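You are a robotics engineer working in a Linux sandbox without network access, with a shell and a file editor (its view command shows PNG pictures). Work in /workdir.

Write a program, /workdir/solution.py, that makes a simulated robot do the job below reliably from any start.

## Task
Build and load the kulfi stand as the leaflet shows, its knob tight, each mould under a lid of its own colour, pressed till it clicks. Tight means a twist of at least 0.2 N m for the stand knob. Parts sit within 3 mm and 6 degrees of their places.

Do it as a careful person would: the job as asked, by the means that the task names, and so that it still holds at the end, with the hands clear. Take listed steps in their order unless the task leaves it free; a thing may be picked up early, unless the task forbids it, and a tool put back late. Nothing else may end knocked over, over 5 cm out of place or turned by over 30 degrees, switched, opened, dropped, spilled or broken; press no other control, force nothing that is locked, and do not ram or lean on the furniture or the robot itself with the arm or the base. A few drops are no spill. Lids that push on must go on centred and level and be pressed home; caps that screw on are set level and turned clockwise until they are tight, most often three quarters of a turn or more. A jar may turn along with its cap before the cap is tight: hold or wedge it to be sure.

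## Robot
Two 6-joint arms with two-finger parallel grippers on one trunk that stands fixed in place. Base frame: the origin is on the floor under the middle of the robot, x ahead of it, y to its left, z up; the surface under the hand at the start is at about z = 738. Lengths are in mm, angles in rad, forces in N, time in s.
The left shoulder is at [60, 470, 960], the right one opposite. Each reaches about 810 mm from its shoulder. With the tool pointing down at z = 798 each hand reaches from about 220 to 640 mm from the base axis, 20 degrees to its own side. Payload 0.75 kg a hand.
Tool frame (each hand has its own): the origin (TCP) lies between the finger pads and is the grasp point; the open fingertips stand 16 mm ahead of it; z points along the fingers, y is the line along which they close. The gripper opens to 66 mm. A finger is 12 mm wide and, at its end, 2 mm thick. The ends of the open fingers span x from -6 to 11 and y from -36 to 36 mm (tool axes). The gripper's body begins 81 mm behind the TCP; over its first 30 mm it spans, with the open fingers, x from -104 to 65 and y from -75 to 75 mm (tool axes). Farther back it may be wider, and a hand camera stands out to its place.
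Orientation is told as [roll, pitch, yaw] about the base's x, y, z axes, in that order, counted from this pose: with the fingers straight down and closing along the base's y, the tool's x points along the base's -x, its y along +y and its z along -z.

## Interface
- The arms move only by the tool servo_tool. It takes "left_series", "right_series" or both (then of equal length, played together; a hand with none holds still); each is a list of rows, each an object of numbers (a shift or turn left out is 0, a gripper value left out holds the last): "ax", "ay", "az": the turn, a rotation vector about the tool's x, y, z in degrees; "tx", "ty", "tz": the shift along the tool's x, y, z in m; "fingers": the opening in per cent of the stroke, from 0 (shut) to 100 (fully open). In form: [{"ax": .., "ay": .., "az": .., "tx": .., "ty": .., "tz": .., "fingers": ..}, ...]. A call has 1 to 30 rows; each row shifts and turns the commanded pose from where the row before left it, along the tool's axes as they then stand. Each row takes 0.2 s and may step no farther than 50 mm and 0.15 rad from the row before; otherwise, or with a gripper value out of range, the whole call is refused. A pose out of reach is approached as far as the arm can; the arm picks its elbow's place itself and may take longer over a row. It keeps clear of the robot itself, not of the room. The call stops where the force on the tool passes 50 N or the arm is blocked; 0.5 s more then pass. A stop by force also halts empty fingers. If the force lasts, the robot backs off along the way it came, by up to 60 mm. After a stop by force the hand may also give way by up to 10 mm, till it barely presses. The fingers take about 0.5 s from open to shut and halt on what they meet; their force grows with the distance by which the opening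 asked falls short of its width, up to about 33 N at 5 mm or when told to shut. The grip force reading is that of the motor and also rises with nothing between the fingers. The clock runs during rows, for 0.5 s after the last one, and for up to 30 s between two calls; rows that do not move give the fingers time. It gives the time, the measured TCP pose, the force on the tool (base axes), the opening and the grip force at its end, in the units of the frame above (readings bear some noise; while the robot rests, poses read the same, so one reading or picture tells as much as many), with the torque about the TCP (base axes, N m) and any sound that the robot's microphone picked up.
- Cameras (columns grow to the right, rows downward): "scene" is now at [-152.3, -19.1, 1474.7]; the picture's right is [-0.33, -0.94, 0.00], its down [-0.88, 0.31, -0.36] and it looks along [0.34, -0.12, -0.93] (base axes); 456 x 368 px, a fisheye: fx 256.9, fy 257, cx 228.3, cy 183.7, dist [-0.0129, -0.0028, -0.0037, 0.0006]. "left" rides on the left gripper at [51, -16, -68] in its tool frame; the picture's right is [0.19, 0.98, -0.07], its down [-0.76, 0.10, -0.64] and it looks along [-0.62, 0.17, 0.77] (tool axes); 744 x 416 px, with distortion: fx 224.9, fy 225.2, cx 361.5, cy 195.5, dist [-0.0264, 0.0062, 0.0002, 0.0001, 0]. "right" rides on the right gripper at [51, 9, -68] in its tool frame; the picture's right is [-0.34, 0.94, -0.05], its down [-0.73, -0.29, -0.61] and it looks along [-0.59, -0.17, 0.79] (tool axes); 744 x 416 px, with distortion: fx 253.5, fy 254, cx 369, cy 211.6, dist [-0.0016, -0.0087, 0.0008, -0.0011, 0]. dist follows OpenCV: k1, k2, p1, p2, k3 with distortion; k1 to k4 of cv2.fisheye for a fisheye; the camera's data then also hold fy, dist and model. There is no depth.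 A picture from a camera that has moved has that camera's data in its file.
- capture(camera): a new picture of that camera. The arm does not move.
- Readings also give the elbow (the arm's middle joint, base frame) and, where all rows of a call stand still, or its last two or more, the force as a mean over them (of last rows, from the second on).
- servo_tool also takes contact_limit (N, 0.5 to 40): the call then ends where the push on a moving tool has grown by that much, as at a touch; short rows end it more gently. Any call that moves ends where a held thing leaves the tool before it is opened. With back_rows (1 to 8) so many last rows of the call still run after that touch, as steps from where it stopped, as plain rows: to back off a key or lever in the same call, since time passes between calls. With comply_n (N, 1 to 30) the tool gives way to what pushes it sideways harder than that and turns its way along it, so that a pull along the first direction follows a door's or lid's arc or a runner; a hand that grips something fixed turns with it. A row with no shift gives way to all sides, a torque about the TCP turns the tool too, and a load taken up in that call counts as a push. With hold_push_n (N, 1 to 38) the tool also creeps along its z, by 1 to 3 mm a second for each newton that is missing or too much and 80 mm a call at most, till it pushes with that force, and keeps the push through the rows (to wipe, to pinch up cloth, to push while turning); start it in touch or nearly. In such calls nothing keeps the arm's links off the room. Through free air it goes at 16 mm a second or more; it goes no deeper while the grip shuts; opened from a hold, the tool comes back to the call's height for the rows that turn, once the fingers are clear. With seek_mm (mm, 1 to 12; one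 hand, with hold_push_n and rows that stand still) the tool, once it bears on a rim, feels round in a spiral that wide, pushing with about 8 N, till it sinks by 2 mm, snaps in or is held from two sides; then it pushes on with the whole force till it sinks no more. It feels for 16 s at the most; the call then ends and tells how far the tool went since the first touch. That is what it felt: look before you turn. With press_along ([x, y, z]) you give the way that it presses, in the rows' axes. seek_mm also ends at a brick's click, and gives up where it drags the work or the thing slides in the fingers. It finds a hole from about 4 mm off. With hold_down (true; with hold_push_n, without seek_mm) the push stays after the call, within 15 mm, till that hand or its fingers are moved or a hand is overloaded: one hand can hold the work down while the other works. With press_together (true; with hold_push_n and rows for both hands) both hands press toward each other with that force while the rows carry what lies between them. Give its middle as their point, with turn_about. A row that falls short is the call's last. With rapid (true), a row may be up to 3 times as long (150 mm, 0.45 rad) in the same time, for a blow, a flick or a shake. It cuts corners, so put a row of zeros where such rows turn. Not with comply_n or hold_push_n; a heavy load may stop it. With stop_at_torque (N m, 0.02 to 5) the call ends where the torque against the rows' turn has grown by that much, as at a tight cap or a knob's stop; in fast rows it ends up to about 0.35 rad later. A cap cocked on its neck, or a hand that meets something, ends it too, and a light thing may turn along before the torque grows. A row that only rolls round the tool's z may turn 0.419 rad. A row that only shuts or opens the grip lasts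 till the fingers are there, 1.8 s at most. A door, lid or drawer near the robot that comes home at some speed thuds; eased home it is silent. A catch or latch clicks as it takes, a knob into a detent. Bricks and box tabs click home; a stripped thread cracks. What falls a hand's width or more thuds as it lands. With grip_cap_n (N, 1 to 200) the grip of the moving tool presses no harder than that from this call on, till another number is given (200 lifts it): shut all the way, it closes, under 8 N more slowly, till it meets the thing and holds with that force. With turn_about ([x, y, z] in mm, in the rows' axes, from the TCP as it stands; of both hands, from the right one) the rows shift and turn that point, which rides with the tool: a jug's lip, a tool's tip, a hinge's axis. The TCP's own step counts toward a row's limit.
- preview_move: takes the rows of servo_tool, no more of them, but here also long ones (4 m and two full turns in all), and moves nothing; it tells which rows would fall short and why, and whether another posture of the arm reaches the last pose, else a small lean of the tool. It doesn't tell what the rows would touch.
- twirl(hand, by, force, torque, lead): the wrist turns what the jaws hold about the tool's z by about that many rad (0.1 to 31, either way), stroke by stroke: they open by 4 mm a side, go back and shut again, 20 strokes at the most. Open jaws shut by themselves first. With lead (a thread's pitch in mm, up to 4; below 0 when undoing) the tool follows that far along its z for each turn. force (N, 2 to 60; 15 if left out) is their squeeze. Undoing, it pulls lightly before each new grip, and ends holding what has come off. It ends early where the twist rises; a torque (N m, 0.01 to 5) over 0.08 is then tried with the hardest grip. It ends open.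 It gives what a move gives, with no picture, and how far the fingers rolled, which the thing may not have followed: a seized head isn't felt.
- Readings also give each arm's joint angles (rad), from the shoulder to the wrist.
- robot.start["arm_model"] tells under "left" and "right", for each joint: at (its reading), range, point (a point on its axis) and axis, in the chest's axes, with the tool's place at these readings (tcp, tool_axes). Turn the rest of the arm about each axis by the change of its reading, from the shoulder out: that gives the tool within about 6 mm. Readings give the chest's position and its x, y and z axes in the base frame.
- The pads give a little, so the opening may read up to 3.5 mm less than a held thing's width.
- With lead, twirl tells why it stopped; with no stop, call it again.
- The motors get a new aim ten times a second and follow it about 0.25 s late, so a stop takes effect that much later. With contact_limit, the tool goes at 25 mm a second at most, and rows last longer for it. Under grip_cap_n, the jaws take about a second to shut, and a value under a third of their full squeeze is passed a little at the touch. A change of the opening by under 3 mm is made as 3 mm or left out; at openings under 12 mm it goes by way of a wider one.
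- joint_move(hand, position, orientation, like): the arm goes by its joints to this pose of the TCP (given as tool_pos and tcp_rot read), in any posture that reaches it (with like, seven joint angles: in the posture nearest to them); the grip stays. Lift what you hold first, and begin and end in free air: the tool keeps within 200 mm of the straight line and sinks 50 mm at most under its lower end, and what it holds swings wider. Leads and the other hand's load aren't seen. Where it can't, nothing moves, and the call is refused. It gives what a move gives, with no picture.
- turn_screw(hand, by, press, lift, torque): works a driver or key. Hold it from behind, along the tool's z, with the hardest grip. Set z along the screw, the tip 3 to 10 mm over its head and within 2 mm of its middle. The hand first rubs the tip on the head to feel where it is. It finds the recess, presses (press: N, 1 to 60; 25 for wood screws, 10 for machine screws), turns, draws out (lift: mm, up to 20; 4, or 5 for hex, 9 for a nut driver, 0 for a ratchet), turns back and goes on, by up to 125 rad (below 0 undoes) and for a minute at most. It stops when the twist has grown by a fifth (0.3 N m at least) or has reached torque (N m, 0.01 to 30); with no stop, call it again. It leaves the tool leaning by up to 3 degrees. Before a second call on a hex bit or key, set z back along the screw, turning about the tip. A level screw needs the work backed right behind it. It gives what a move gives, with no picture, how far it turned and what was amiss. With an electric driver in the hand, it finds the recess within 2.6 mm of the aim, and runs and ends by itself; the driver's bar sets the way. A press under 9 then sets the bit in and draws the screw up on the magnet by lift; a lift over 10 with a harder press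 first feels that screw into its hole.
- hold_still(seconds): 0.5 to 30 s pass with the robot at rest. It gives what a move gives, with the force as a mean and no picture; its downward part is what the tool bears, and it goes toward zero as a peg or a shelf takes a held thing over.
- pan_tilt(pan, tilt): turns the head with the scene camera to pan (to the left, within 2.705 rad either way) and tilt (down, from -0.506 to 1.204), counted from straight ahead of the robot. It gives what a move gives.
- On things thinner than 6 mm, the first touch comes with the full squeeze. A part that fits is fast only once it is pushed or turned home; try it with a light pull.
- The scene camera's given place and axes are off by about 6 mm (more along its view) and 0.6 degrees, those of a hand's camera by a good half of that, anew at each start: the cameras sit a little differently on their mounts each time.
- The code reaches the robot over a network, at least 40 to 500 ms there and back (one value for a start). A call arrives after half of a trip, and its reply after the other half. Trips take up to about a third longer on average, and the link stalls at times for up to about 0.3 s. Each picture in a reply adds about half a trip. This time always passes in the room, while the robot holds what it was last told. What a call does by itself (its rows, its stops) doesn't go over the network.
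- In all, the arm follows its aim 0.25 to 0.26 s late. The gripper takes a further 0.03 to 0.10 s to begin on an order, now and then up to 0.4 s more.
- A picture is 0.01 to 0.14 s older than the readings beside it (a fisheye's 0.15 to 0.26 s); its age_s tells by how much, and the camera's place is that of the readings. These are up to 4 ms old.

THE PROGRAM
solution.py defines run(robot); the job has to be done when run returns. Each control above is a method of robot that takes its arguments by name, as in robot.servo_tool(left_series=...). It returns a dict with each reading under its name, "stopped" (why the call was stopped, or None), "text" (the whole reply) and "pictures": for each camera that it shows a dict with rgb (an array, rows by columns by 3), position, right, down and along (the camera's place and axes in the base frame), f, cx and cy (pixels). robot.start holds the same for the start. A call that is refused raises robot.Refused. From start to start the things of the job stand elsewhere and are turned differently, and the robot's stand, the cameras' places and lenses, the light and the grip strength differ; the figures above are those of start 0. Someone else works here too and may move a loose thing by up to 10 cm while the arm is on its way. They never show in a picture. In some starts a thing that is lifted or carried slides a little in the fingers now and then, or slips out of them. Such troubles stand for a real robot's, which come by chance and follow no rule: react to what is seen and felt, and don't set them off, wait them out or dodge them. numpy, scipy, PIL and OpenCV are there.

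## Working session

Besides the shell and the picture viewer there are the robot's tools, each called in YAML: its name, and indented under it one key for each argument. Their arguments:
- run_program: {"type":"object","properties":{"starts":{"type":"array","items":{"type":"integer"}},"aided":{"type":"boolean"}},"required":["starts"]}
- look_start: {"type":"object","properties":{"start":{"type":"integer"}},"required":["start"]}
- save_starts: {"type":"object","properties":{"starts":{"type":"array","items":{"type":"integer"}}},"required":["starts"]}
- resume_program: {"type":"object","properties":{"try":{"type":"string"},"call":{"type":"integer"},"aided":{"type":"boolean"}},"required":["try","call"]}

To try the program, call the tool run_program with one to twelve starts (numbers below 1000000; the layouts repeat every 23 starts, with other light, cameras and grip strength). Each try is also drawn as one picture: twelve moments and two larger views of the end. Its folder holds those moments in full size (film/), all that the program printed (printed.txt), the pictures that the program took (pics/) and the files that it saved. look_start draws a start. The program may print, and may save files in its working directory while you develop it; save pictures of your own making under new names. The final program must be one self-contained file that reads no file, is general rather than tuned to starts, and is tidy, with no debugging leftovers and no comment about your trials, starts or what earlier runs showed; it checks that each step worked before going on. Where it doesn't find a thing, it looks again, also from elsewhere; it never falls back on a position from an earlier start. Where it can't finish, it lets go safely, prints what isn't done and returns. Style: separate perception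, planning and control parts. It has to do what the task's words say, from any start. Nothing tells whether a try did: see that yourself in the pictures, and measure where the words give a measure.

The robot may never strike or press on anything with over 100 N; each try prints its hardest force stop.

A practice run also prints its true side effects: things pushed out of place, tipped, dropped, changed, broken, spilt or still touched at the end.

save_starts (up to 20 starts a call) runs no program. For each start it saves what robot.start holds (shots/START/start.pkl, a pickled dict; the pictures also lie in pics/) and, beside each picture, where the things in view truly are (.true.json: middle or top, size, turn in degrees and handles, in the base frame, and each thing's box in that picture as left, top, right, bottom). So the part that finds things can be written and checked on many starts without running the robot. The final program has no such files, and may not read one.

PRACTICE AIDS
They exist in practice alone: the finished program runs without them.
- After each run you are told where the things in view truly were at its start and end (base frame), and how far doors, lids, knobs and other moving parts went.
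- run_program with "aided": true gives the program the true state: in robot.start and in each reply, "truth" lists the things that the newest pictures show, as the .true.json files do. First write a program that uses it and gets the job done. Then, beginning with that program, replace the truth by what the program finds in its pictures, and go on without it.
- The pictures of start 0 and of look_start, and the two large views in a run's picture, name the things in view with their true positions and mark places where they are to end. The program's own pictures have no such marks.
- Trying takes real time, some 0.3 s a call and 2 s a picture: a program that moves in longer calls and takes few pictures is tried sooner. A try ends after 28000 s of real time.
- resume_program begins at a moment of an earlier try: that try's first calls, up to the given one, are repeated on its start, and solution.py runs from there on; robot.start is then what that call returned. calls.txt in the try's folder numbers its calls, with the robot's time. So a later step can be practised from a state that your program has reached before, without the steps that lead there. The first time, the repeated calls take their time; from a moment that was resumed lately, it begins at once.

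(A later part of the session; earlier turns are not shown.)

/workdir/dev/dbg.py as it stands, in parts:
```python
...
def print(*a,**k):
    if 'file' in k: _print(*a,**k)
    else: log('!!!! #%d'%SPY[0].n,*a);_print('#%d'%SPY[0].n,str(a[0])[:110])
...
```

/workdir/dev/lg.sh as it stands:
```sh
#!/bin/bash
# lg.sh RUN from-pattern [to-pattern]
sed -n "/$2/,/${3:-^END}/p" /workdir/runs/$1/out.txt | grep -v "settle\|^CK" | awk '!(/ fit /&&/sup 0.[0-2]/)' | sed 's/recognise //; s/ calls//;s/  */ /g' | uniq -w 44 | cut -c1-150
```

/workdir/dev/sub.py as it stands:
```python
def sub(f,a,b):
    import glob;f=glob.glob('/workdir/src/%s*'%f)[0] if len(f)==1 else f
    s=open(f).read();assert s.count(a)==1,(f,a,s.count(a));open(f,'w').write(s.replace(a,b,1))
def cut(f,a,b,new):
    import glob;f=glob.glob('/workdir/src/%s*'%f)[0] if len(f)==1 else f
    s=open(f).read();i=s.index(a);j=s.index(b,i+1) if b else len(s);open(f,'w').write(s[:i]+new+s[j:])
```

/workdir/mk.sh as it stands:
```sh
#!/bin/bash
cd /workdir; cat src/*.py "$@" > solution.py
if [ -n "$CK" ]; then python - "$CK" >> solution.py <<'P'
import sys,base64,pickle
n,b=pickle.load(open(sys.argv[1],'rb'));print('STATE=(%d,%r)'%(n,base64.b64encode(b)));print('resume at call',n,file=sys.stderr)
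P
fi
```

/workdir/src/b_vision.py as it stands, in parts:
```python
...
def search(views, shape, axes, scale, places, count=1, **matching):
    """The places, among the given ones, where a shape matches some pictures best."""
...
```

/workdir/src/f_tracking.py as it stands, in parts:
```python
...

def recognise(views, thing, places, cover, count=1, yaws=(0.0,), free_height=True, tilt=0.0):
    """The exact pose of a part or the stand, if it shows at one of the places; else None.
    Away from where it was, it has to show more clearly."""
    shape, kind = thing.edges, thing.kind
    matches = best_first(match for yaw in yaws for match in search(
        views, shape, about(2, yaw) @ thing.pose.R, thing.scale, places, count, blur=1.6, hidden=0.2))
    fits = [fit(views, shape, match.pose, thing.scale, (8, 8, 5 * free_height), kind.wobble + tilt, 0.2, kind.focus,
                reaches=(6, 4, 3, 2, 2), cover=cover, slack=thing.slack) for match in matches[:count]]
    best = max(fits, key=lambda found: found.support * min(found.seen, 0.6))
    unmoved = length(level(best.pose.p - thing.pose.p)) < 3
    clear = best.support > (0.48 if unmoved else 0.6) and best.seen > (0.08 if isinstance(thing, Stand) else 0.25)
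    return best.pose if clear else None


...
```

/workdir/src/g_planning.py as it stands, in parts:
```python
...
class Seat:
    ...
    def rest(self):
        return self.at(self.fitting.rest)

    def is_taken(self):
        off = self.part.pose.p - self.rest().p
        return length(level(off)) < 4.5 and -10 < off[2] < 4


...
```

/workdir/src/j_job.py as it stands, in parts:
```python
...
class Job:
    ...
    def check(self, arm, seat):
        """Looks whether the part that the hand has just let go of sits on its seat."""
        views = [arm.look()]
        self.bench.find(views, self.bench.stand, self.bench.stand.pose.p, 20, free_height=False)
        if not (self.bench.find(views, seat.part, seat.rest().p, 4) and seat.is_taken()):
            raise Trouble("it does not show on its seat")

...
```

```bash
cd /workdir; ls runs | tail -2; dev/lg.sh 031_start101 "===== 14" | head -70
```

```text
030_start18
031_start101
===== 14 yellow lid t=0
 fit yellow lid [747, 750] sup 0.31 seen 0.73 p [448.3 189.4 748.8] d [ 7.4 16.7 -4.2] ax [ -7. -41.7]
 fit yellow lid [747, 750] sup 0.47 seen 0.57 p [439.3 179.2 736.2] d [ 5.9 6.4 -12.7] ax [ -6.7 -41.4]
 fit yellow lid [777, 780] sup 0.80 seen 0.07 p [339.8 52. 750.7] d [ 1.8 -8. 1.7] ax [-2.3 -4.6]
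 fit yellow lid [777, 780] sup 1.00 seen 0.07 p [284.3 -90.1 748.2] d [-0.7 2.4 -0.8] ax [-5. 3.1]
 fit yellow lid [783] sup 1.00 seen 1.00 p [452. 440. 751.3] d [-0.5 -2.5 2.3] ax [ 1.8 10.9]
 fit yellow lid [783] sup 1.00 seen 0.08 p [498. 361.9 747.2] d [-14.5 -5.6 -1.8] ax [-2. -3.5]
 fit yellow lid [786, 789] sup 0.81 seen 1.00 p [451.3 440.6 755.6] d [-2.7 0.6 4.3] ax [ 1.8 -0.8]
 fit yellow lid [793] sup 0.86 seen 1.00 p [450. 440.1 758. ] d [-1.3 -0.5 2.4] ax [ 3.9 -2.6]
 fit yellow lid [786, 789, 793] sup 0.80 seen 1.00 p [450.8 440.4 756.4] d [ 0.8 0.3 -1.6] ax [ 3. -1.1]
 take l 5 #798 [450.8 440.4 756.4] gap 43.0 M 0.00 Fz 6 lean 49 T ([451.0, 440.0, 757.0], 180, 747.0)
 fit yellow lid [810, 813] sup 0.99 seen 1.00 p [302.1 372.2 745.1] d [-0.4 -0.3 0.2] ax [ 3.2 -0.8]
 fit yellow lid [816] sup 0.94 seen 1.00 p [301.9 372.1 746.5] d [-0.2 -0.1 1.3] ax [9.7 0.5]
 fit yellow lid [810, 813, 816] sup 0.95 seen 1.00 p [302.4 372.1 745. ] d [ 0.4 0.1 -1.5] ax [ 3.4 -0.8]
 take l 7 #823 [302.4 372.1 745. ] gap 11.5 M -0.08 Fz 9 lean 3 T ([302.0, 370.0, 757.0], 0, 747.0)
 fit find_hold yellow lid [826] sup 0.87 seen 0.64 p [354.7 98.4 867.8] d [-1. 0. 0.8] ax [-0.2 0. ]
 fit stand [826] sup 0.69 seen 0.49 p [307.9 10.1 744.7] d [-0.6 -0.5 0. ] ax [0.1 0.1]
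 fit yellow mould [826] sup 0.92 seen 0.96 p [308.9 70.2 754.8] d [-0.2 0.7 -0. ] ax [-0.2 -0.2]
 peck #831 [312.4 72.7 844.3] gap 11.5 M 0.01 Fz 6
 peck #834 [308.4 71. 840.7] gap 11.5 M 0.06 Fz 4
 enter l 6 #834 [308.4 71. 840.7] gap 11.5 M 0.06 Fz 4 to [308.5 69.9 845. ]
 lower l 1 #835 [309.8 68.8 839. ] gap 11.5 M 0.02 Fz 13 to [308.4 71. 838.8]
 #844 servo_tool: heard: snap
 press l 10 #845 [307.1 70.1 837.8] gap 11.5 M -0.01 Fz 29
 fit stand [850] sup 0.68 seen 0.51 p [308.1 10. 744.7] d [ 0.2 -0.1 0. ] ax [ 0.1 -0.2]
 fit yellow lid [850] sup 0.81 seen 1.00 p [307.1 69.1 839.2] d [-0.9 -0.7 -0.3] ax [10.4 -1.8]
 done ([308.0, 68.0, 850.0], 0, 840.0) ([309.0, 10.0, 786.0], 0, 747.0)
===== 15 green lid t=1770
 fit green lid [853, 856] sup 0.94 seen 1.00 p [495.4 358. 752.7] d [-0.5 0.3 -0.1] ax [ 1.5 -0. ]
 fit green lid [859] sup 0.89 seen 1.00 p [494.5 358.4 755.4] d [-0.9 0.3 2.7] ax [ 7.9 -1.1]
 fit green lid [853, 856, 859] sup 0.93 seen 1.00 p [495.5 358.1 752.7] d [ 1. -0.2 -2.7] ax [1.8 0.1]
 take l 7 #866 [495.5 358.1 752.7] gap 11.5 M 0.03 Fz 5 lean 1 T ([496.0, 358.0, 764.0], 0, 754.0)
 fit find_hold green lid [869] sup 0.91 seen 0.64 p [402.8 77.1 864.6] d [ 0.8 0.1 -0.7] ax [ 0.1 -0.3]
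 fit stand [869] sup 0.79 seen 0.47 p [307.5 9.6 744.7] d [-0.7 -0.4 0. ] ax [0.2 0.1]
 fit green mould [869] sup 0.98 seen 0.96 p [358.8 41.5 753.9] d [ 0.6 -0.1 -0. ] ax [-0.1 -0.3]
 peck #874 [362.6 43.8 843.9] gap 11.5 M 0.00 Fz 5
 peck #877 [358. 43.7 838.2] gap 11.5 M -0.03 Fz 2
 enter l 6 #877 [358. 43.7 838.2] gap 11.5 M -0.03 Fz 2 to [358.6 41. 844.1]
 lower l 1 #878 [359.5 41.9 838.3] gap 11.5 M 0.03 Fz 4 to [358. 43.7 838.4]
 #887 servo_tool: heard: snap
 press l 10 #888 [357.2 43.4 835.7] gap 11.5 M -0.02 Fz 29
 fit stand [893] sup 0.66 seen 0.39 p [306.5 10.4 744.7] d [-0.9 3.3 0. ] ax [-0. 0.]
 fit green lid [893] sup 0.97 seen 0.89 p [357.8 40.4 837.1] d [-0.3 -0.3 -1.5] ax [10.6 -6.1]
 done ([359.0, 40.0, 850.0], 0, 840.0) ([309.0, 10.0, 786.0], 0, 747.0)
!!!! #893 ALL DONE
END t=1858 real 1701
```

```bash
cd /workdir/dev && python - <<'E'
from sub import *
sub('f','free_height=True, tilt=0.0):','free_height=True, tilt=None):')
sub('f','kind.wobble + tilt, 0.2','tilt or kind.wobble, 0.2')
sub('j','seat.rest().p, 4) and seat.is_taken()','seat.rest().p, 4, tilt=0.01) and seat.is_taken()')
E
cd ..; ./mk.sh dev/dbg.py
```

```text
(no output)
```

run_program:
  starts: [106,107,108,109,111,112]
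  aided: true

```text
start 106: the program ran to its end; ended at 1456 s after 599 calls; force stops 0; side effects: none; picture: runs/032_start106/film.png
truly, at the start (base frame, mm): kulfi stand base middle [490.0, 130.0, 777.0], turned -104.0 degrees; spacer tube middle [445.0, -87.0, 765.0], turned -160.0 degrees; mould holder disc middle [554.0, -119.0, 751.0], turned 161.0 degrees; mango kulfi mould middle [545.0, 382.0, 791.0], turned 24.0 degrees; pistachio kulfi mould middle [596.0, 474.0, 791.0], turned 82.0 degrees; rose kulfi mould middle [633.0, 325.0, 791.0], turned 149.0 degrees; mango kulfi mould middle [526.0, 457.0, 791.0], turned 1.0 degrees; pistachio kulfi mould middle [564.0, 308.0, 791.0], turned -42.0 degrees; rose kulfi mould middle [615.0, 400.0, 791.0], turned 99.0 degrees; stand knob middle [429.0, -171.0, 755.0], turned -100.0 degrees; yellow mould lid middle [494.0, 297.0, 753.0], turned 23.0 degrees; green mould lid middle [398.0, 434.0, 753.0], turned 96.0 degrees; pink mould lid middle [483.0, 370.0, 753.0], turned 121.0 degrees; yellow mould lid middle [423.0, 260.0, 753.0], turned -6.0 degrees; green mould lid middle [468.0, 437.0, 753.0], turned 68.0 degrees; pink mould lid middle [410.0, 340.0, 753.0], turned 5.0 degrees
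truly, at the end (base frame, mm): kulfi stand base middle [316.0, 19.0, 777.0], turned -98.0 degrees; mould holder disc middle [315.0, 19.0, 799.0], turned -175.0 degrees; mango kulfi mould middle [545.0, 382.0, 791.0], turned 24.0 degrees; pistachio kulfi mould middle [596.0, 474.0, 791.0], turned 82.0 degrees; rose kulfi mould middle [633.0, 325.0, 791.0], turned 149.0 degrees; mango kulfi mould middle [309.0, 396.0, 783.0], turned -19.0 degrees; pistachio kulfi mould middle [353.0, -33.0, 793.0], turned -86.0 degrees; rose kulfi mould middle [380.0, 24.0, 793.0], turned 145.0 degrees; stand knob middle [316.0, 19.0, 822.0], turned -144.0 degrees; yellow mould lid middle [494.0, 297.0, 753.0], turned 23.0 degrees; green mould lid middle [398.0, 434.0, 753.0], turned 96.0 degrees; pink mould lid middle [483.0, 370.0, 753.0], turned 121.0 degrees; yellow mould lid middle [423.0, 260.0, 753.0], turned -6.0 degrees; green mould lid middle [468.0, 437.0, 753.0], turned 68.0 degrees; pink mould lid middle [410.0, 340.0, 753.0], turned 5.0 degrees; mould board middle [520.0, 376.0, 753.0], turned -76.0 degrees
#217 Fitting the disc: the disc did not enter its seat.
#347 Fitting the knob: the knob did not enter its seat.
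#538 Fitting the yellow mould: the yellow mould cannot be brought to its place.
#546 Fitting the yellow mould: the yellow mould cannot be brought to its place.
#552 Fitting the yellow mould: the yellow mould cannot be brought to its place.
#558 Fitting the yellow mould: the yellow mould cannot be brought to its place.
#564 Fitting the yellow mould: the yellow mould cannot be brought to its place.
#570 Fitting the yellow mould: the yellow mould cannot be brought to its place.
#576 Fitting the yellow mould: the yellow mould cannot be brought to its place.
#582 Fitting the yellow mould: the yellow mould cannot be brought to its place.
#582 STOP the yellow mould could not be fitted

start 107: the program ran to its end; ended at 2405 s after 971 calls; force stops 0; side effects: kulfi knob is still touched; picture: runs/032_start107/film.png
truly, at the start (base frame, mm): kulfi stand base middle [485.0, 25.0, 777.0], turned -88.0 degrees; spacer tube middle [518.0, -145.0, 766.0], turned -25.0 degrees; mould holder disc middle [640.0, -249.0, 753.0], turned 11.0 degrees; pistachio kulfi mould middle [660.0, 392.0, 790.0], turned 35.0 degrees; mango kulfi mould middle [606.0, 312.0, 790.0], turned 166.0 degrees; rose kulfi mould middle [682.0, 253.0, 790.0], turned 137.0 degrees; pistachio kulfi mould middle [617.0, 243.0, 790.0], turned 43.0 degrees; mango kulfi mould middle [595.0, 382.0, 790.0], turned 135.0 degrees; rose kulfi mould middle [671.0, 323.0, 790.0], turned -8.0 degrees; stand knob middle [490.0, -189.0, 757.0], turned -1.0 degrees; green mould lid middle [438.0, 395.0, 752.0], turned 88.0 degrees; yellow mould lid middle [553.0, 240.0, 755.0], turned -108.0 degrees; pink mould lid middle [543.0, 309.0, 755.0], turned -159.0 degrees; green mould lid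 middle [530.0, 365.0, 755.0], turned -168.0 degrees; yellow mould lid middle [496.0, 230.0, 755.0], turned -167.0 degrees; pink mould lid middle [476.0, 289.0, 755.0], turned -21.0 degrees
truly, at the end (base frame, mm): kulfi stand base middle [281.0, -13.0, 777.0], turned -84.0 degrees; mould holder disc middle [281.0, -12.0, 797.0], turned 65.0 degrees; pistachio kulfi mould middle [660.0, 392.0, 790.0], turned 35.0 degrees; mango kulfi mould middle [606.0, 312.0, 790.0], turned 166.0 degrees; rose kulfi mould middle [682.0, 253.0, 790.0], turned 137.0 degrees; pistachio kulfi mould middle [617.0, 243.0, 790.0], turned 43.0 degrees; mango kulfi mould middle [595.0, 382.0, 790.0], turned 135.0 degrees; rose kulfi mould middle [671.0, 323.0, 790.0], turned -8.0 degrees; stand knob middle [306.0, -152.0, 749.0], turned 26.0 degrees; green mould lid middle [438.0, 395.0, 752.0], turned 88.0 degrees; yellow mould lid middle [553.0, 240.0, 755.0], turned -108.0 degrees; pink mould lid middle [543.0, 309.0, 755.0], turned -159.0 degrees; green mould lid middle [530.0, 365.0, 755.0], turned -168.0 degrees; yellow mould lid middle [496.0, 230.0, 755.0], turned -167.0 degrees; pink mould lid middle [476.0, 289.0, 755.0], turned -21.0 degrees; lid board middle [596.0, -241.0, 749.0], turned -91.0 degrees
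#263 Fitting the knob: the knob did not enter its seat.
#359 Fitting the knob: the knob did not enter its seat.
#454 Fitting the knob: the knob did not enter its seat.
#574 Fitting the knob: the knob did not enter its seat.
#658 Fitting the knob: the knob did not enter its seat.
#750 Fitting the knob: the knob did not enter its seat.
#864 Fitting the knob: the knob did not enter its seat.
#954 Fitting the knob: the knob did not enter its seat.
#954 STOP the knob could not be fitted

start 108: the program ran to its end; ended at 1781 s after 746 calls; force stops 0; side effects: none; picture: runs/032_start108/film.png
truly, at the start (base frame, mm): kulfi stand base middle [442.0, 77.0, 786.0], turned 7.0 degrees; spacer tube middle [427.0, -92.0, 773.0], turned -128.0 degrees; mould holder disc middle [601.0, -317.0, 759.0], turned 135.0 degrees; pistachio kulfi mould middle [651.0, 406.0, 801.0], turned -35.0 degrees; mango kulfi mould middle [577.0, 325.0, 801.0], turned -119.0 degrees; rose kulfi mould middle [654.0, 245.0, 801.0], turned 157.0 degrees; pistachio kulfi mould middle [578.0, 245.0, 801.0], turned 80.0 degrees; mango kulfi mould middle [576.0, 405.0, 801.0], turned -160.0 degrees; rose kulfi mould middle [652.0, 326.0, 801.0], turned -41.0 degrees; stand knob middle [404.0, -177.0, 763.0], turned -168.0 degrees; green mould lid middle [431.0, 422.0, 761.0], turned -119.0 degrees; yellow mould lid middle [508.0, 253.0, 761.0], turned -71.0 degrees; pink mould lid middle [515.0, 328.0, 761.0], turned 79.0 degrees; green mould lid middle [509.0, 405.0, 761.0], turned 74.0 degrees; yellow mould lid middle [405.0, 247.0, 761.0], turned 179.0 degrees; pink mould lid middle [425.0, 311.0, 761.0], turned 37.0 degrees
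truly, at the end (base frame, mm): kulfi stand base middle [270.0, -17.0, 786.0], turned 0.0 degrees; mould holder disc middle [270.0, -17.0, 809.0], turned -158.0 degrees; mango kulfi mould middle [219.0, 23.0, 803.0], turned 127.0 degrees; rose kulfi mould middle [209.0, -43.0, 803.0], turned 107.0 degrees; pistachio kulfi mould middle [261.0, -84.0, 803.0], turned 33.0 degrees; mango kulfi mould middle [323.0, -59.0, 803.0], turned 147.0 degrees; rose kulfi mould middle [332.0, 8.0, 803.0], turned -83.0 degrees; stand knob middle [270.0, -17.0, 833.0], turned -148.0 degrees; green mould lid middle [261.0, -84.0, 859.0], turned -180.0 degrees; yellow mould lid middle [219.0, 23.0, 859.0], turned -116.0 degrees; pink mould lid middle [209.0, -43.0, 859.0], turned 19.0 degrees; green mould lid middle [280.0, 49.0, 859.0], turned 22.0 degrees; yellow mould lid middle [323.0, -59.0, 859.0], turned 157.0 degrees; pink mould lid middle [332.0, 8.0, 859.0], turned 0.0 degrees; mould board middle [550.0, 325.0, 761.0], turned -89.0 degrees; lid board middle [544.0, -215.0, 754.0], turned -100.0 degrees
#742 ALL DONE

start 109: the program ran to its end; ended at 1709 s after 720 calls; force stops 0; side effects: none; picture: runs/032_start109/film.png
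truly, at the start (base frame, mm): kulfi stand base middle [463.0, 102.0, 793.0], turned 170.0 degrees; spacer tube middle [509.0, -174.0, 781.0], turned -64.0 degrees; mould holder disc middle [650.0, -279.0, 767.0], turned 72.0 degrees; pistachio kulfi mould middle [685.0, 470.0, 808.0], turned 0.0 degrees; mango kulfi mould middle [617.0, 386.0, 808.0], turned -48.0 degrees; rose kulfi mould middle [696.0, 313.0, 808.0], turned 116.0 degrees; pistachio kulfi mould middle [622.0, 308.0, 808.0], turned 95.0 degrees; mango kulfi mould middle [612.0, 465.0, 808.0], turned -63.0 degrees; rose kulfi mould middle [690.0, 391.0, 808.0], turned 58.0 degrees; stand knob middle [472.0, -284.0, 771.0], turned -94.0 degrees; green mould lid middle [475.0, 455.0, 769.0], turned -131.0 degrees; yellow mould lid middle [549.0, 312.0, 769.0], turned 68.0 degrees; pink mould lid middle [549.0, 385.0, 769.0], turned -106.0 degrees; green mould lid middle [538.0, 470.0, 769.0], turned 71.0 degrees; yellow mould lid middle [475.0, 299.0, 769.0], turned 61.0 degrees; pink mould lid middle [470.0, 365.0, 769.0], turned 90.0 degrees
truly, at the end (base frame, mm): kulfi stand base middle [322.0, 25.0, 793.0], turned 172.0 degrees; mould holder disc middle [322.0, 25.0, 816.0], turned 108.0 degrees; mango kulfi mould middle [302.0, 87.0, 811.0], turned -115.0 degrees; rose kulfi mould middle [259.0, 37.0, 811.0], turned 99.0 degrees; pistachio kulfi mould middle [279.0, -24.0, 811.0], turned 43.0 degrees; mango kulfi mould middle [343.0, -36.0, 811.0], turned -134.0 degrees; rose kulfi mould middle [386.0, 13.0, 811.0], turned 14.0 degrees; stand knob middle [322.0, 25.0, 839.0], turned 146.0 degrees; green mould lid middle [279.0, -24.0, 865.0], turned 170.0 degrees; yellow mould lid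 middle [302.0, 87.0, 865.0], turned 31.0 degrees; pink mould lid middle [259.0, 37.0, 865.0], turned -164.0 degrees; green mould lid middle [366.0, 74.0, 865.0], turned 19.0 degrees; yellow mould lid middle [343.0, -36.0, 865.0], turned 23.0 degrees; pink mould lid middle [386.0, 13.0, 865.0], turned 45.0 degrees; mould board middle [590.0, 385.0, 769.0], turned -86.0 degrees
#716 ALL DONE

start 111: the program ran to its end; ended at 1850 s after 786 calls; force stops 0; side effects: none; picture: runs/032_start111/film.png
truly, at the start (base frame, mm): kulfi stand base middle [527.0, 98.0, 784.0], turned -86.0 degrees; spacer tube middle [439.0, -143.0, 772.0], turned 169.0 degrees; mould holder disc middle [614.0, -184.0, 759.0], turned -33.0 degrees; pistachio kulfi mould middle [596.0, 421.0, 798.0], turned -88.0 degrees; rose kulfi mould middle [604.0, 271.0, 798.0], turned -40.0 degrees; mango kulfi mould middle [530.0, 342.0, 798.0], turned 127.0 degrees; pistachio kulfi mould middle [534.0, 267.0, 798.0], turned 13.0 degrees; rose kulfi mould middle [600.0, 346.0, 798.0], turned -7.0 degrees; mango kulfi mould middle [526.0, 417.0, 798.0], turned -164.0 degrees; stand knob middle [509.0, -270.0, 763.0], turned -149.0 degrees; green mould lid middle [372.0, 447.0, 759.0], turned 103.0 degrees; pink mould lid middle [464.0, 327.0, 760.0], turned -63.0 degrees; yellow mould lid middle [470.0, 264.0, 760.0], turned -2.0 degrees; green mould lid middle [464.0, 416.0, 760.0], turned 121.0 degrees; pink mould lid middle [398.0, 324.0, 760.0], turned -139.0 degrees; yellow mould lid middle [406.0, 255.0, 760.0], turned -22.0 degrees
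truly, at the end (base frame, mm): kulfi stand base middle [318.0, 23.0, 784.0], turned -91.0 degrees; mould holder disc middle [318.0, 23.0, 806.0], turned -7.0 degrees; pistachio kulfi mould middle [356.0, 72.0, 800.0], turned -140.0 degrees; rose kulfi mould middle [295.0, 79.0, 800.0], turned -88.0 degrees; mango kulfi mould middle [257.0, 29.0, 800.0], turned 82.0 degrees; pistachio kulfi mould middle [281.0, -28.0, 800.0], turned -25.0 degrees; rose kulfi mould middle [343.0, -34.0, 800.0], turned -77.0 degrees; mango kulfi mould middle [381.0, 15.0, 800.0], turned 143.0 degrees; stand knob middle [318.0, 23.0, 828.0], turned -45.0 degrees; green mould lid middle [370.0, 447.0, 759.0], turned 103.0 degrees; pink mould lid middle [463.0, 326.0, 760.0], turned -63.0 degrees; yellow mould lid middle [469.0, 264.0, 760.0], turned -2.0 degrees; green mould lid middle [463.0, 416.0, 760.0], turned 121.0 degrees; pink mould lid middle [343.0, -34.0, 853.0], turned -174.0 degrees; yellow mould lid middle [381.0, 15.0, 853.0], turned -46.0 degrees; mould board middle [504.0, 341.0, 761.0], turned -87.0 degrees
#272 Fitting the knob: the knob did not enter its seat.
#691 Fitting the green lid: the left hand has no free way.
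#704 Fitting the green lid: the left hand has no free way.
#717 Fitting the green lid: the left hand has no free way.
#730 Fitting the green lid: the left hand has no free way.
#743 Fitting the green lid: the left hand has no free way.
#756 Fitting the green lid: the left hand has no free way.
#769 Fitting the green lid: the left hand has no free way.
#782 Fitting the green lid: the left hand has no free way.
#782 STOP the green lid could not be fitted

start 112: the program ran to its end; ended at 1594 s after 739 calls; force stops 0; side effects: none; picture: runs/032_start112/film.png
truly, at the start (base frame, mm): kulfi stand base middle [419.0, 74.0, 779.0], turned 103.0 degrees; spacer tube middle [579.0, -59.0, 767.0], turned 58.0 degrees; mould holder disc middle [630.0, -226.0, 753.0], turned 179.0 degrees; mango kulfi mould middle [529.0, 336.0, 794.0], turned -110.0 degrees; rose kulfi mould middle [593.0, 251.0, 794.0], turned 49.0 degrees; pistachio kulfi mould middle [610.0, 406.0, 794.0], turned -86.0 degrees; mango kulfi mould middle [537.0, 414.0, 794.0], turned -95.0 degrees; rose kulfi mould middle [601.0, 329.0, 794.0], turned 74.0 degrees; pistachio kulfi mould middle [520.0, 259.0, 794.0], turned -149.0 degrees; stand knob middle [384.0, -124.0, 748.0], turned 89.0 degrees; yellow mould lid middle [453.0, 265.0, 754.0], turned 171.0 degrees; pink mould lid middle [446.0, 351.0, 754.0], turned -139.0 degrees; green mould lid middle [349.0, 455.0, 751.0], turned -42.0 degrees; yellow mould lid middle [372.0, 286.0, 754.0], turned -63.0 degrees; pink mould lid middle [374.0, 382.0, 754.0], turned -130.0 degrees; green mould lid middle [459.0, 413.0, 754.0], turned -159.0 degrees
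truly, at the end (base frame, mm): kulfi stand base middle [312.0, 15.0, 779.0], turned 113.0 degrees; mould holder disc middle [311.0, 16.0, 801.0], turned -141.0 degrees; pistachio kulfi mould middle [252.0, 40.0, 796.0], turned -149.0 degrees; mango kulfi mould middle [261.0, -26.0, 796.0], turned -153.0 degrees; rose kulfi mould middle [322.0, -48.0, 796.0], turned 36.0 degrees; pistachio kulfi mould middle [371.0, -8.0, 796.0], turned 180.0 degrees; stand knob middle [312.0, 15.0, 824.0], turned 142.0 degrees; yellow mould lid middle [361.0, 57.0, 850.0], turned 149.0 degrees; pink mould lid middle [302.0, 80.0, 850.0], turned 176.0 degrees; green mould lid middle [371.0, -8.0, 850.0], turned 97.0 degrees; yellow mould lid middle [261.0, -26.0, 850.0], turned -99.0 degrees; pink mould lid middle [322.0, -48.0, 850.0], turned -101.0 degrees; green mould lid middle [252.0, 40.0, 850.0], turned 141.0 degrees; mould board middle [503.0, 339.0, 755.0], turned -96.0 degrees
#735 ALL DONE
```

```bash
cd /workdir; dev/lg.sh 032_start107 "===== 2" "#359 Fit" | sed 's/gap.*Fz/Fz/' | cut -c1-120 | awk '/peck/{printf "%s;", substr($0,11); next} {print}'
```

```text
===== 2 disc t=251
 fit disc [125, 128] sup 0.99 seen 0.88 p [ 640.8 -254.2 742.3] d [-0.1 0.1 -0.2] ax [ 0.1 -0.2]
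 fit disc [131] sup 1.00 seen 0.75 p [ 641. -254.1 742.2] d [ 0.2 0.1 -0.2] ax [ 0.1 -0.2]
 fit disc [125, 128, 131] sup 0.99 seen 0.84 p [ 640.8 -254.2 742.3] d [-0.1 0.9 0.1] ax [ 0.1 -0.3]
 take r 7 #138 [ 640.8 -254.2 742.3] Fz 3 lean 10 T ([640.0, -249.0, 753.0], 0, 745.0)
 fit find_hold disc [141] sup 0.54 seen 0.52 p [484.4 -47.3 834. ] d [-1.1 0.6 0.1] ax [-0.4 0. ]
 fit stand [141] sup 0.94 seen 0.51 p [315.6 23.4 735.7] d [-0.9 -0.3 0. ] ax [ 0.3 -0.1]
 [311.2 25.5 814.8] Fz 6; [315.1 22.4 814.9] Fz 6; [313.5 22.5 809.1] Fz 4; enter r 14 #157 [313.5 22.5 809.1] Fz 4 to [315.6 23.4 814.5]
 lower r 3 #160 [314.4 25.2 787.7] Fz 14 to [313.5 22.5 787. ]
 fit disc [165] sup 0.82 seen 0.76 p [315.9 23.9 787.7] d [3.3 2.5 0.9] ax [-0.1 -0.1]
 done ([313.0, 27.0, 797.0], 0, 789.0) ([313.0, 27.0, 777.0], 0, 737.0)
===== 3 knob t=345
 fit knob [168, 171] sup 0.66 seen 1.00 p [ 491. -192.8 741.9] d [-0.1 0.3 -0.3] ax [-0.1 -0. ]
 fit knob [174] sup 0.78 seen 1.00 p [ 489.9 -192.8 745.2] d [-1.1 0. 3.3] ax [-0.1 0. ]
 fit knob [168, 171, 174] sup 0.69 seen 1.00 p [ 491.1 -192.7 741.9] d [ 1.2 0. -3.3] ax [-0.1 0. ]
 take r 6 #180 [ 491.1 -192.7 741.9] Fz 4 lean 0 T ([490.0, -188.0, 757.0], 0, 745.0)
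 fit find_hold knob [184] sup 0.86 seen 0.58 p [315.2 22.5 835.2] d [-0. -0.6 0.2] ax [0.3 0.4]
 fit stand [184] sup 0.74 seen 0.62 p [315.8 23.7 735.7] d [0.2 0.4 0. ] ax [ 0.1 -0. ]
 [315.6 19.6 814.2] Fz 3; [315.3 23.5 811.9] Fz 2; [315. 24.4 812.4] Fz 8; [313.9 23.2 812.7] Fz 8; [316.5 25.3 814.9] Fz 9; [315.2 24.2 814.7] Fz 7; [316. 22.8 814.8] Fz 7; [315.1 25.3 814.9] Fz 5; [314.3 23.3 812.6] Fz 4; [316.7 23.8 814.8] Fz 9; [313.1 23.5 812.4] Fz 5; [316.1 22.5 815. ] Fz 8; [315.9 25.9 815. ] Fz 6; [312.4 23.4 812.7] Fz 6; [317. 24.2 815.1] Fz 10; [313.7 25.6 814.7] Fz 15; [315.5 23.2 815.2] Fz 10; enter r 79 #263 [315.5 23.2 815.2] Fz 10 to [315.8 23.7 814.5]
!!!! #263 Fitting the knob: the knob did not enter its seat.
 fit stand [269, 272] sup 0.80 seen 0.81 p [310. 22.1 734.9] d [ 0.2 0.4 -0.8] ax [-0.1 0.1]
 fit stand [269, 272] sup 0.37 seen 0.58 p [276.9 70.2 734.7] d [ 1.1 1.5 -1. ] ax [-0. 0.]
 fit stand [269, 272] sup 0.41 seen 0.50 p [301.9 122.9 734.7] d [ 1.1 -0.9 -1. ] ax [0. 0.1]
 fit find_hold knob [278] sup 0.86 seen 0.55 p [310. 21. 834.7] d [-0.2 -0.2 0.1] ax [0.3 0.3]
 fit stand [278] sup 0.74 seen 0.61 p [310.2 21.4 734.9] d [ 0.2 -0.7 0. ] ax [ 0.1 -0. ]
 [311.4 18.6 815. ] Fz 7; [309.8 21.1 815.1] Fz 7; [308.6 22.1 815. ] Fz 6; [309.4 20.3 814.9] Fz 9; [309.7 22.1 815. ] Fz 9; [308.6 21.7 814.7] Fz 4; [310.5 20.7 812.8] Fz 8; [309.2 21.8 815. ] Fz 8; [309.3 19.8 812.6] Fz 6; [311.7 21.7 815.1] Fz 9; [309. 22.5 814.9] Fz 9; [310.6 19.8 814.9] Fz 7; [310. 23.4 815. ] Fz 8; [307.7 18.8 812.9] Fz 3; [311.6 20.5 815. ] Fz 7; [308.7 23.5 815. ] Fz 10; [309.4 19.3 815. ] Fz 9; enter r 81 #359 [309.4 19.3 815. ] Fz 9 to [310.2 21.4 813.7]
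!!!! #359 Fitting the knob: the knob did not enter its seat.
```

```bash
cd /workdir && for s in 106 111; do dev/lg.sh 032_start$s "===== 2" "===== 4" | grep -v "regrip\|fit knob\|fit disc" | sed '/peck/s/gap.*Fz/F/' | cut -c1-120 | awk '/peck/{printf "%s;", substr($0,11); next} {print}'; done
```

```text
===== 2 disc t=276
 take r 7 #139 [ 540.7 -138.8 744.5] gap 23.6 M -0.03 Fz 5 lean 0 T ([542.0, -143.0, 751.0], 0, 742.0)
 fit find_hold disc [142] sup 0.78 seen 0.46 p [474.9 -66.7 844.7] d [ 0.4 -0. -0.3] ax [ 0.2 -0. ]
 fit stand [142] sup 0.79 seen 0.15 p [314.4 23.9 736.5] d [-2.3 1. 0. ] ax [-0. 0.]
 [310.5 24.9 818.9] F 4; [313.9 24.1 819.3] F 6; [313.1 24. 818.9] F 4; [313.9 23.6 819.1] F 5; [314.3 24.7 818.9] F 7; [312.8 23.7 818.9] F 8; [314.3 23.3 818.9] F 7; [312.8 25.6 818.8] F 6; [313.1 23.4 818.7] F 10; [315.1 24.5 818.7] F 10; [313.3 24.9 818.7] F 6; [314.8 23.1 818.6] F 7; [314.4 26.1 818.9] F 7; [312. 23.4 818.9] F 7; [315.5 23.4 818.6] F 10; [312.9 25.7 818.5] F 7; [313.9 22.4 818.6] F 7; enter r 73 #217 [313.9 22.4 818.6] gap 23.6 M 0.00 Fz 7 to [314.4 23.9 822.9]
!!!! #217 Fitting the disc: the disc did not enter its seat.
 fit stand [222, 225] sup 0.80 seen 0.70 p [315. 25.2 736.8] d [-1.4 -0.7 0.4] ax [ 0. -0.]
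 fit stand [222, 225] sup 0.82 seen 0.70 p [315.1 25.1 736.8] d [ 0.7 -0.7 0.4] ax [ 0.1 -0. ]
 fit stand [222, 225] sup 0.78 seen 0.70 p [315. 25.3 736.9] d [ 0.6 -0.6 0.4] ax [0.1 0. ]
 fit find_hold disc [230] sup 0.71 seen 0.47 p [473.6 -67.8 844.4] d [0.1 0.1 0.5] ax [-0.2 -0.5]
 fit stand [230] sup 0.80 seen 0.16 p [315.6 24.1 736.8] d [-2. 1.4 0. ] ax [-0. 0.1]
 [311.2 24.5 819.2] F 2; [314.8 24.7 819. ] F 8; [314.7 24.5 819. ] F 8; [315.2 23.5 819.1] F 6; [316.2 25.2 818.1] F 6; [314.2 24.3 819.1] F 6; [316.1 24. 818.9] F 8; [315.4 25.7 814.1] F 4; enter r 30 #262 [315.4 25.7 814.1] gap 23.6 M 0.02 Fz 4 to [315.6 24.1 823.2]
 lower r 3 #265 [316.4 26.8 788.9] gap 23.6 M 0.00 Fz 15 to [315.4 25.7 788.7]
 done ([317.0, 23.0, 799.0], 0, 790.0) ([318.0, 23.0, 777.0], 0, 733.0)
===== 3 knob t=665
 take r 5 #284 [ 428.1 -214.8 744.3] gap 27.3 M 0.02 Fz 4 lean 0 T ([429.0, -219.0, 755.0], 0, 742.0)
 fit find_hold knob [288] sup 0.92 seen 0.63 p [314.8 24.3 845.5] d [0.6 0.5 0.1] ax [0.3 0.2]
 fit stand [288] sup 0.76 seen 0.59 p [315. 24. 736.8] d [-0.6 -0.1 0. ] ax [-0.1 0.1]
 [314.1 20.2 819.5] F 4; [314.4 23.1 819.5] F 9; [313.9 24.8 819.5] F 8; [313.8 23.2 819.7] F 8; [315.2 24.7 819.3] F 9; [313.5 23.4 819.5] F 8; [315.3 23.8 819.4] F 7; [313.9 24.9 819.5] F 8; [314. 22.6 819.2] F 6; [315.9 24.5 819.1] F 8; [312.6 24. 818.9] F 6; [314.5 22.2 819.1] F 8; [313.3 26.5 819.1] F 14; [313. 23.4 819.3] F 7; [316.1 23.6 819.1] F 8; [313.3 25.5 819.2] F 8; [314.5 22.1 819.1] F 9; enter r 59 #347 [314.5 22.1 819.1] gap 27.3 M -0.01 Fz 9 to [315. 24. 823.2]
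!!!! #347 Fitting the knob: the knob did not enter its seat.
 fit stand [353, 356] sup 0.83 seen 0.70 p [315. 23.4 740. ] d [-2. 1.4 3.2] ax [0.6 0.1]
 fit stand [353, 356] sup 0.30 seen 0.47 p [270.6 68.3 739.4] d [-1.9 -0.6 2.6] ax [0.1 0.1]
 fit find_hold knob [362] sup 0.88 seen 0.63 p [314.3 22.4 848.4] d [-0.2 0. 0.1] ax [0.3 0.1]
 fit stand [362] sup 0.82 seen 0.60 p [315.9 24. 740. ] d [0.9 0.6 0. ] ax [-0.1 0.1]
 [315.2 19.3 821.8] F 2; [314.9 23.4 819. ] F 4; enter r 6 #368 [314.9 23.4 819. ] gap 27.3 M 0.00 Fz 4 to [315.9 24. 826.4]
 lower r 1 #369 [314.4 26.1 816.6] gap 27.3 M -0.02 Fz -2 to [314.9 23.4 816.7]
 #444 servo_tool: stopped in row 9 (right hand): the torque grew by the amount asked; the commanded pose is now the meas
 tighten r 8 #452 [314.8 19.1 808.5] gap 27.1 M 0.51 Fz 5
 screw r 83 #452 [314.8 19.1 808.5] gap 27.1 M 0.51 Fz 5
 done ([316.0, 19.0, 822.0], 0, 808.0) ([316.0, 19.0, 777.0], 0, 733.0)
 fit stand [461, 464] sup 0.73 seen 0.65 p [312.8 19.1 740. ] d [-0.6 0.1 0. ] ax [0.4 0.1]
 fit stand [461, 464] sup 0.37 seen 0.66 p [313.3 20.4 741.7] d [-0.6 0.4 1.8] ax [0.4 0.4]
===== 4 pink mould t=1132
===== 2 disc t=306
 take r 6 #151 [ 615.3 -181.7 750.4] gap 22.4 M -0.02 Fz 3 lean 10 T ([614.0, -183.0, 759.0], 0, 750.0)
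 fit find_hold disc [154] sup 0.75 seen 0.57 p [489.2 -42.1 847.8] d [-0.8 -0.1 0.4] ax [0.4 0.2]
 fit stand [154] sup 0.98 seen 0.42 p [320. 30.5 742.9] d [-2.2 0.6 0. ] ax [0.1 0.1]
 [316.5 32. 826.4] F 10; [319.4 31.2 826.6] F 5; [319.6 31.9 826.2] F 10; [319. 28.9 820.8] F 2; enter r 13 #169 [319. 28.9 820.8] gap 22.4 M -0.04 Fz 2 to [320. 30.5 827.2]
 lower r 3 #172 [319.5 29.9 797.5] gap 22.4 M -0.01 Fz 8 to [319. 28.9 796.8]
 done ([320.0, 29.0, 806.0], 0, 797.0) ([320.0, 29.0, 784.0], 0, 742.0)
===== 3 knob t=401
 take r 5 #191 [ 509.2 -268.4 750.2] gap 26.6 M -0.02 Fz 6 lean 0 T ([508.0, -268.0, 763.0], 0, 750.0)
 fit find_hold knob [195] sup 0.61 seen 0.61 p [319.5 29.3 849.5] d [ 0.2 -1.6 0.2] ax [0.3 0. ]
 fit stand [195] sup 0.82 seen 0.71 p [320.4 30.5 742.9] d [ 0.4 -0. 0. ] ax [0.1 0.1]
 [320.3 27. 825.4] F 4; [320.3 30.1 824.6] F 6; [320.1 30.2 824.8] F 5; [319.2 29.5 824.8] F 7; [320.7 32.4 828.2] F 11; [320. 31.4 828. ] F 10; [321.8 31.1 828.1] F 14; [320.1 33. 828. ] F 6; [319.2 29.5 824.6] F 8; [321.7 31.7 827.9] F 12; [320.2 32.1 828.1] F 8; [320.8 29.6 827.9] F 10; [321.6 32.9 828. ] F 10; [318.8 30.7 827.9] F 10; [322.4 30.9 828.1] F 8; [318.6 33.2 828.2] F 9; [319.9 29.5 827.8] F 8; enter r 77 #272 [319.9 29.5 827.8] gap 26.6 M 0.00 Fz 8 to [320.4 30.5 827.2]
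!!!! #272 Fitting the knob: the knob did not enter its seat.
 fit stand [278, 281] sup 0.92 seen 0.78 p [318. 29.8 743.6] d [-0.4 1.3 0.7] ax [0.2 0.1]
 fit stand [278, 281] sup 0.91 seen 0.78 p [318. 29.8 743.6] d [-0.4 -0.7 0.7] ax [0.2 0.1]
 fit stand [278, 281] sup 0.92 seen 0.78 p [318. 29.8 743.6] d [-0.4 -0.7 0.7] ax [0.2 0.1]
 fit find_hold knob [287] sup 0.50 seen 0.63 p [320.2 28.9 849.5] d [ 2.7 -0.5 -0.3] ax [ 0.1 -0.1]
 fit stand [287] sup 0.85 seen 0.71 p [318.5 29.2 743.6] d [ 0.5 -0.6 0. ] ax [0.1 0.1]
 [319.9 26.8 830.8] F 11; [318. 29.5 830.7] F 8; [317.2 31.1 830.6] F 12; [318. 29. 830.7] F 8; [318.4 30.2 830.8] F 12; [316.6 29.8 830.7] F 9; [318.4 28.9 830.6] F 12; [316.5 30.4 830.7] F 5; [316.1 28.3 830.8] F 8; [319.3 29.8 830.6] F 10; [316.7 29.6 830.5] F 4; [319. 28.5 830.6] F 7; [318.9 31.6 830.6] F 9; [316.8 28.8 830.8] F 10; [320.6 27.7 827.1] F 2; enter r 61 #348 [320.6 27.7 827.1] gap 26.6 M -0.02 Fz 2 to [318.5 29.3 827.9]
 lower r 1 #349 [320.8 27.8 827. ] gap 26.6 M -0.06 Fz 19 to [320.6 27.7 825.8]
 #415 servo_tool: stopped in row 22 (right hand): the torque grew by the amount asked; the commanded pose is now the mea
 tighten r 5 #420 [313.3 30. 815.2] gap 26.9 M 0.43 Fz 5
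 screw r 71 #420 [313.3 30. 815.2] gap 26.9 M 0.43 Fz 5
 done ([318.0, 23.0, 828.0], 0, 815.0) ([318.0, 23.0, 784.0], 0, 742.0)
 fit stand [429, 432] sup 0.76 seen 0.70 p [317.8 24.9 743.6] d [-0.7 0.6 -0. ] ax [0.2 0.2]
===== 4 yellow mould t=1068
```

```bash
cd /workdir
grep -h "scale" runs/032_*/out.txt | cut -c60-; dev/lg.sh 032_start106 "===== 6" "#546 Fit" | head -12; dev/lg.sh 032_start111 "===== 12" "#691 Fit" | head; python - <<'E'
import re,glob,numpy as np
from collections import defaultdict
np.set_printoptions(suppress=True,precision=1)
D=defaultdict(list)
for f in glob.glob('/workdir/runs/03[0-2]*/out.txt'):
    for l in open(f):
        if l.startswith('====='): kind=l.split()[-2];n=0
        if 'peck #' in l:
            n+=1
            if n==1: z=float(re.search(r'\[(.*?)\]',l)[1].split()[2])
        m=re.match(r'  enter (\w).*?\[(.*?)\].*to \[(.*?)\]',l)
        if m:
            a,b=(np.array(x.split(),float) for x in m.groups()[1:])
            if n<17: D[kind,m[1]].append([*(a-b)[:2],z-b[2],z-a[2],n-1])
            n=0
for k,v in D.items(): v=np.array(v);print(k,len(v),'mean',v.mean(0),'sd',v.std(0),'min',v.min(0),'max',v.max(0))
E
```

```text
e 1.090
e 0.994
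e 1.140
e 1.112
e 1.063
e 1.103
===== 6 yellow mould t=1271
 fit yellow mould [528, 531] sup 0.88 seen 1.00 p [520.6 460.7 738.9] d [-0.9 -0.9 0. ] ax [1.3 0.9]
 fit yellow mould [528, 531] sup 0.44 seen 0.10 p [452.3 411.8 737.1] d [ 0.9 0.2 -1.8] ax [0.7 0.5]
 fit yellow mould [534] sup 0.60 seen 1.00 p [519.5 460.3 738.9] d [-1.1 -0.4 -0. ] ax [1.7 0.9]
 fit yellow mould [528, 531, 534] sup 0.75 seen 1.00 p [519.3 460.3 739.2] d [-1.2 0. 0.4] ax [1.9 0.9]
 take l 4 #538 [519.3 460.3 739.2] gap 41.7 M -0.07 Fz 6 lean 1 T ([526.0, 458.0, 791.0], 0, 742.0)
!!!! #538 Fitting the yellow mould: the yellow mould cannot be brought to its place.
 fit stand [543, 546] sup 0.78 seen 0.49 p [313. 19. 737.] d [ 0.2 1.4 -3. ] ax [-0.4 0.2]
 fit stand [543, 546] sup 0.69 seen 0.18 p [311.5 18.6 738.2] d [-1.3 -1. -1.8] ax [-0.1 0. ]
 fit stand [543, 546] sup 0.30 seen 0.13 p [313.6 19.3 733.1] d [ 0.7 -0.2 -6.9] ax [0.1 0. ]
!!!! #546 Fitting the yellow mould: the yellow mould cannot be brought to its place.
===== 12 green lid t=1594
 fit green lid [688, 691] sup 0.89 seen 1.00 p [371.3 445.7 746.1] d [ 1. 0. -1.2] ax [-10.2 13. ]
!!!! #691 Fitting the green lid: the left hand has no free way.
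('tube', 'r') 12 mean [-1.1 -1.4  0.8  6.5  1.2] sd [0.7 0.4 1.3 1.5 0.6] min [-2.2 -2.1 -2.8  3.9  1. ] max [ 0.1 -0.7  2.9  9.2  3. ]
('disc', 'r') 12 mean [-1.7 -0.4 -0.2  5.4  2.2] sd [0.8 0.8 1.3 1.1 1.9] min [-3.7 -1.6 -4.   3.5  1. ] max [-0.2  1.6  1.4  7.   7. ]
('knob', 'r') 11 mean [-0.9 -0.2 -0.3  3.8  2.7] sd [1.2 0.9 1.7 0.5 3.7] min [-2.6 -1.6 -4.6  2.8  1. ] max [ 2.1  1.7  2.9  4.7 14. ]
('lid', 'l') 42 mean [-0.2  1.8 -0.4  5.4  2.1] sd [0.6 0.8 0.8 1.1 1.9] min [-1.4 -0.5 -1.5  2.5  1. ] max [1.5 3.1 2.3 7.3 8. ]
```

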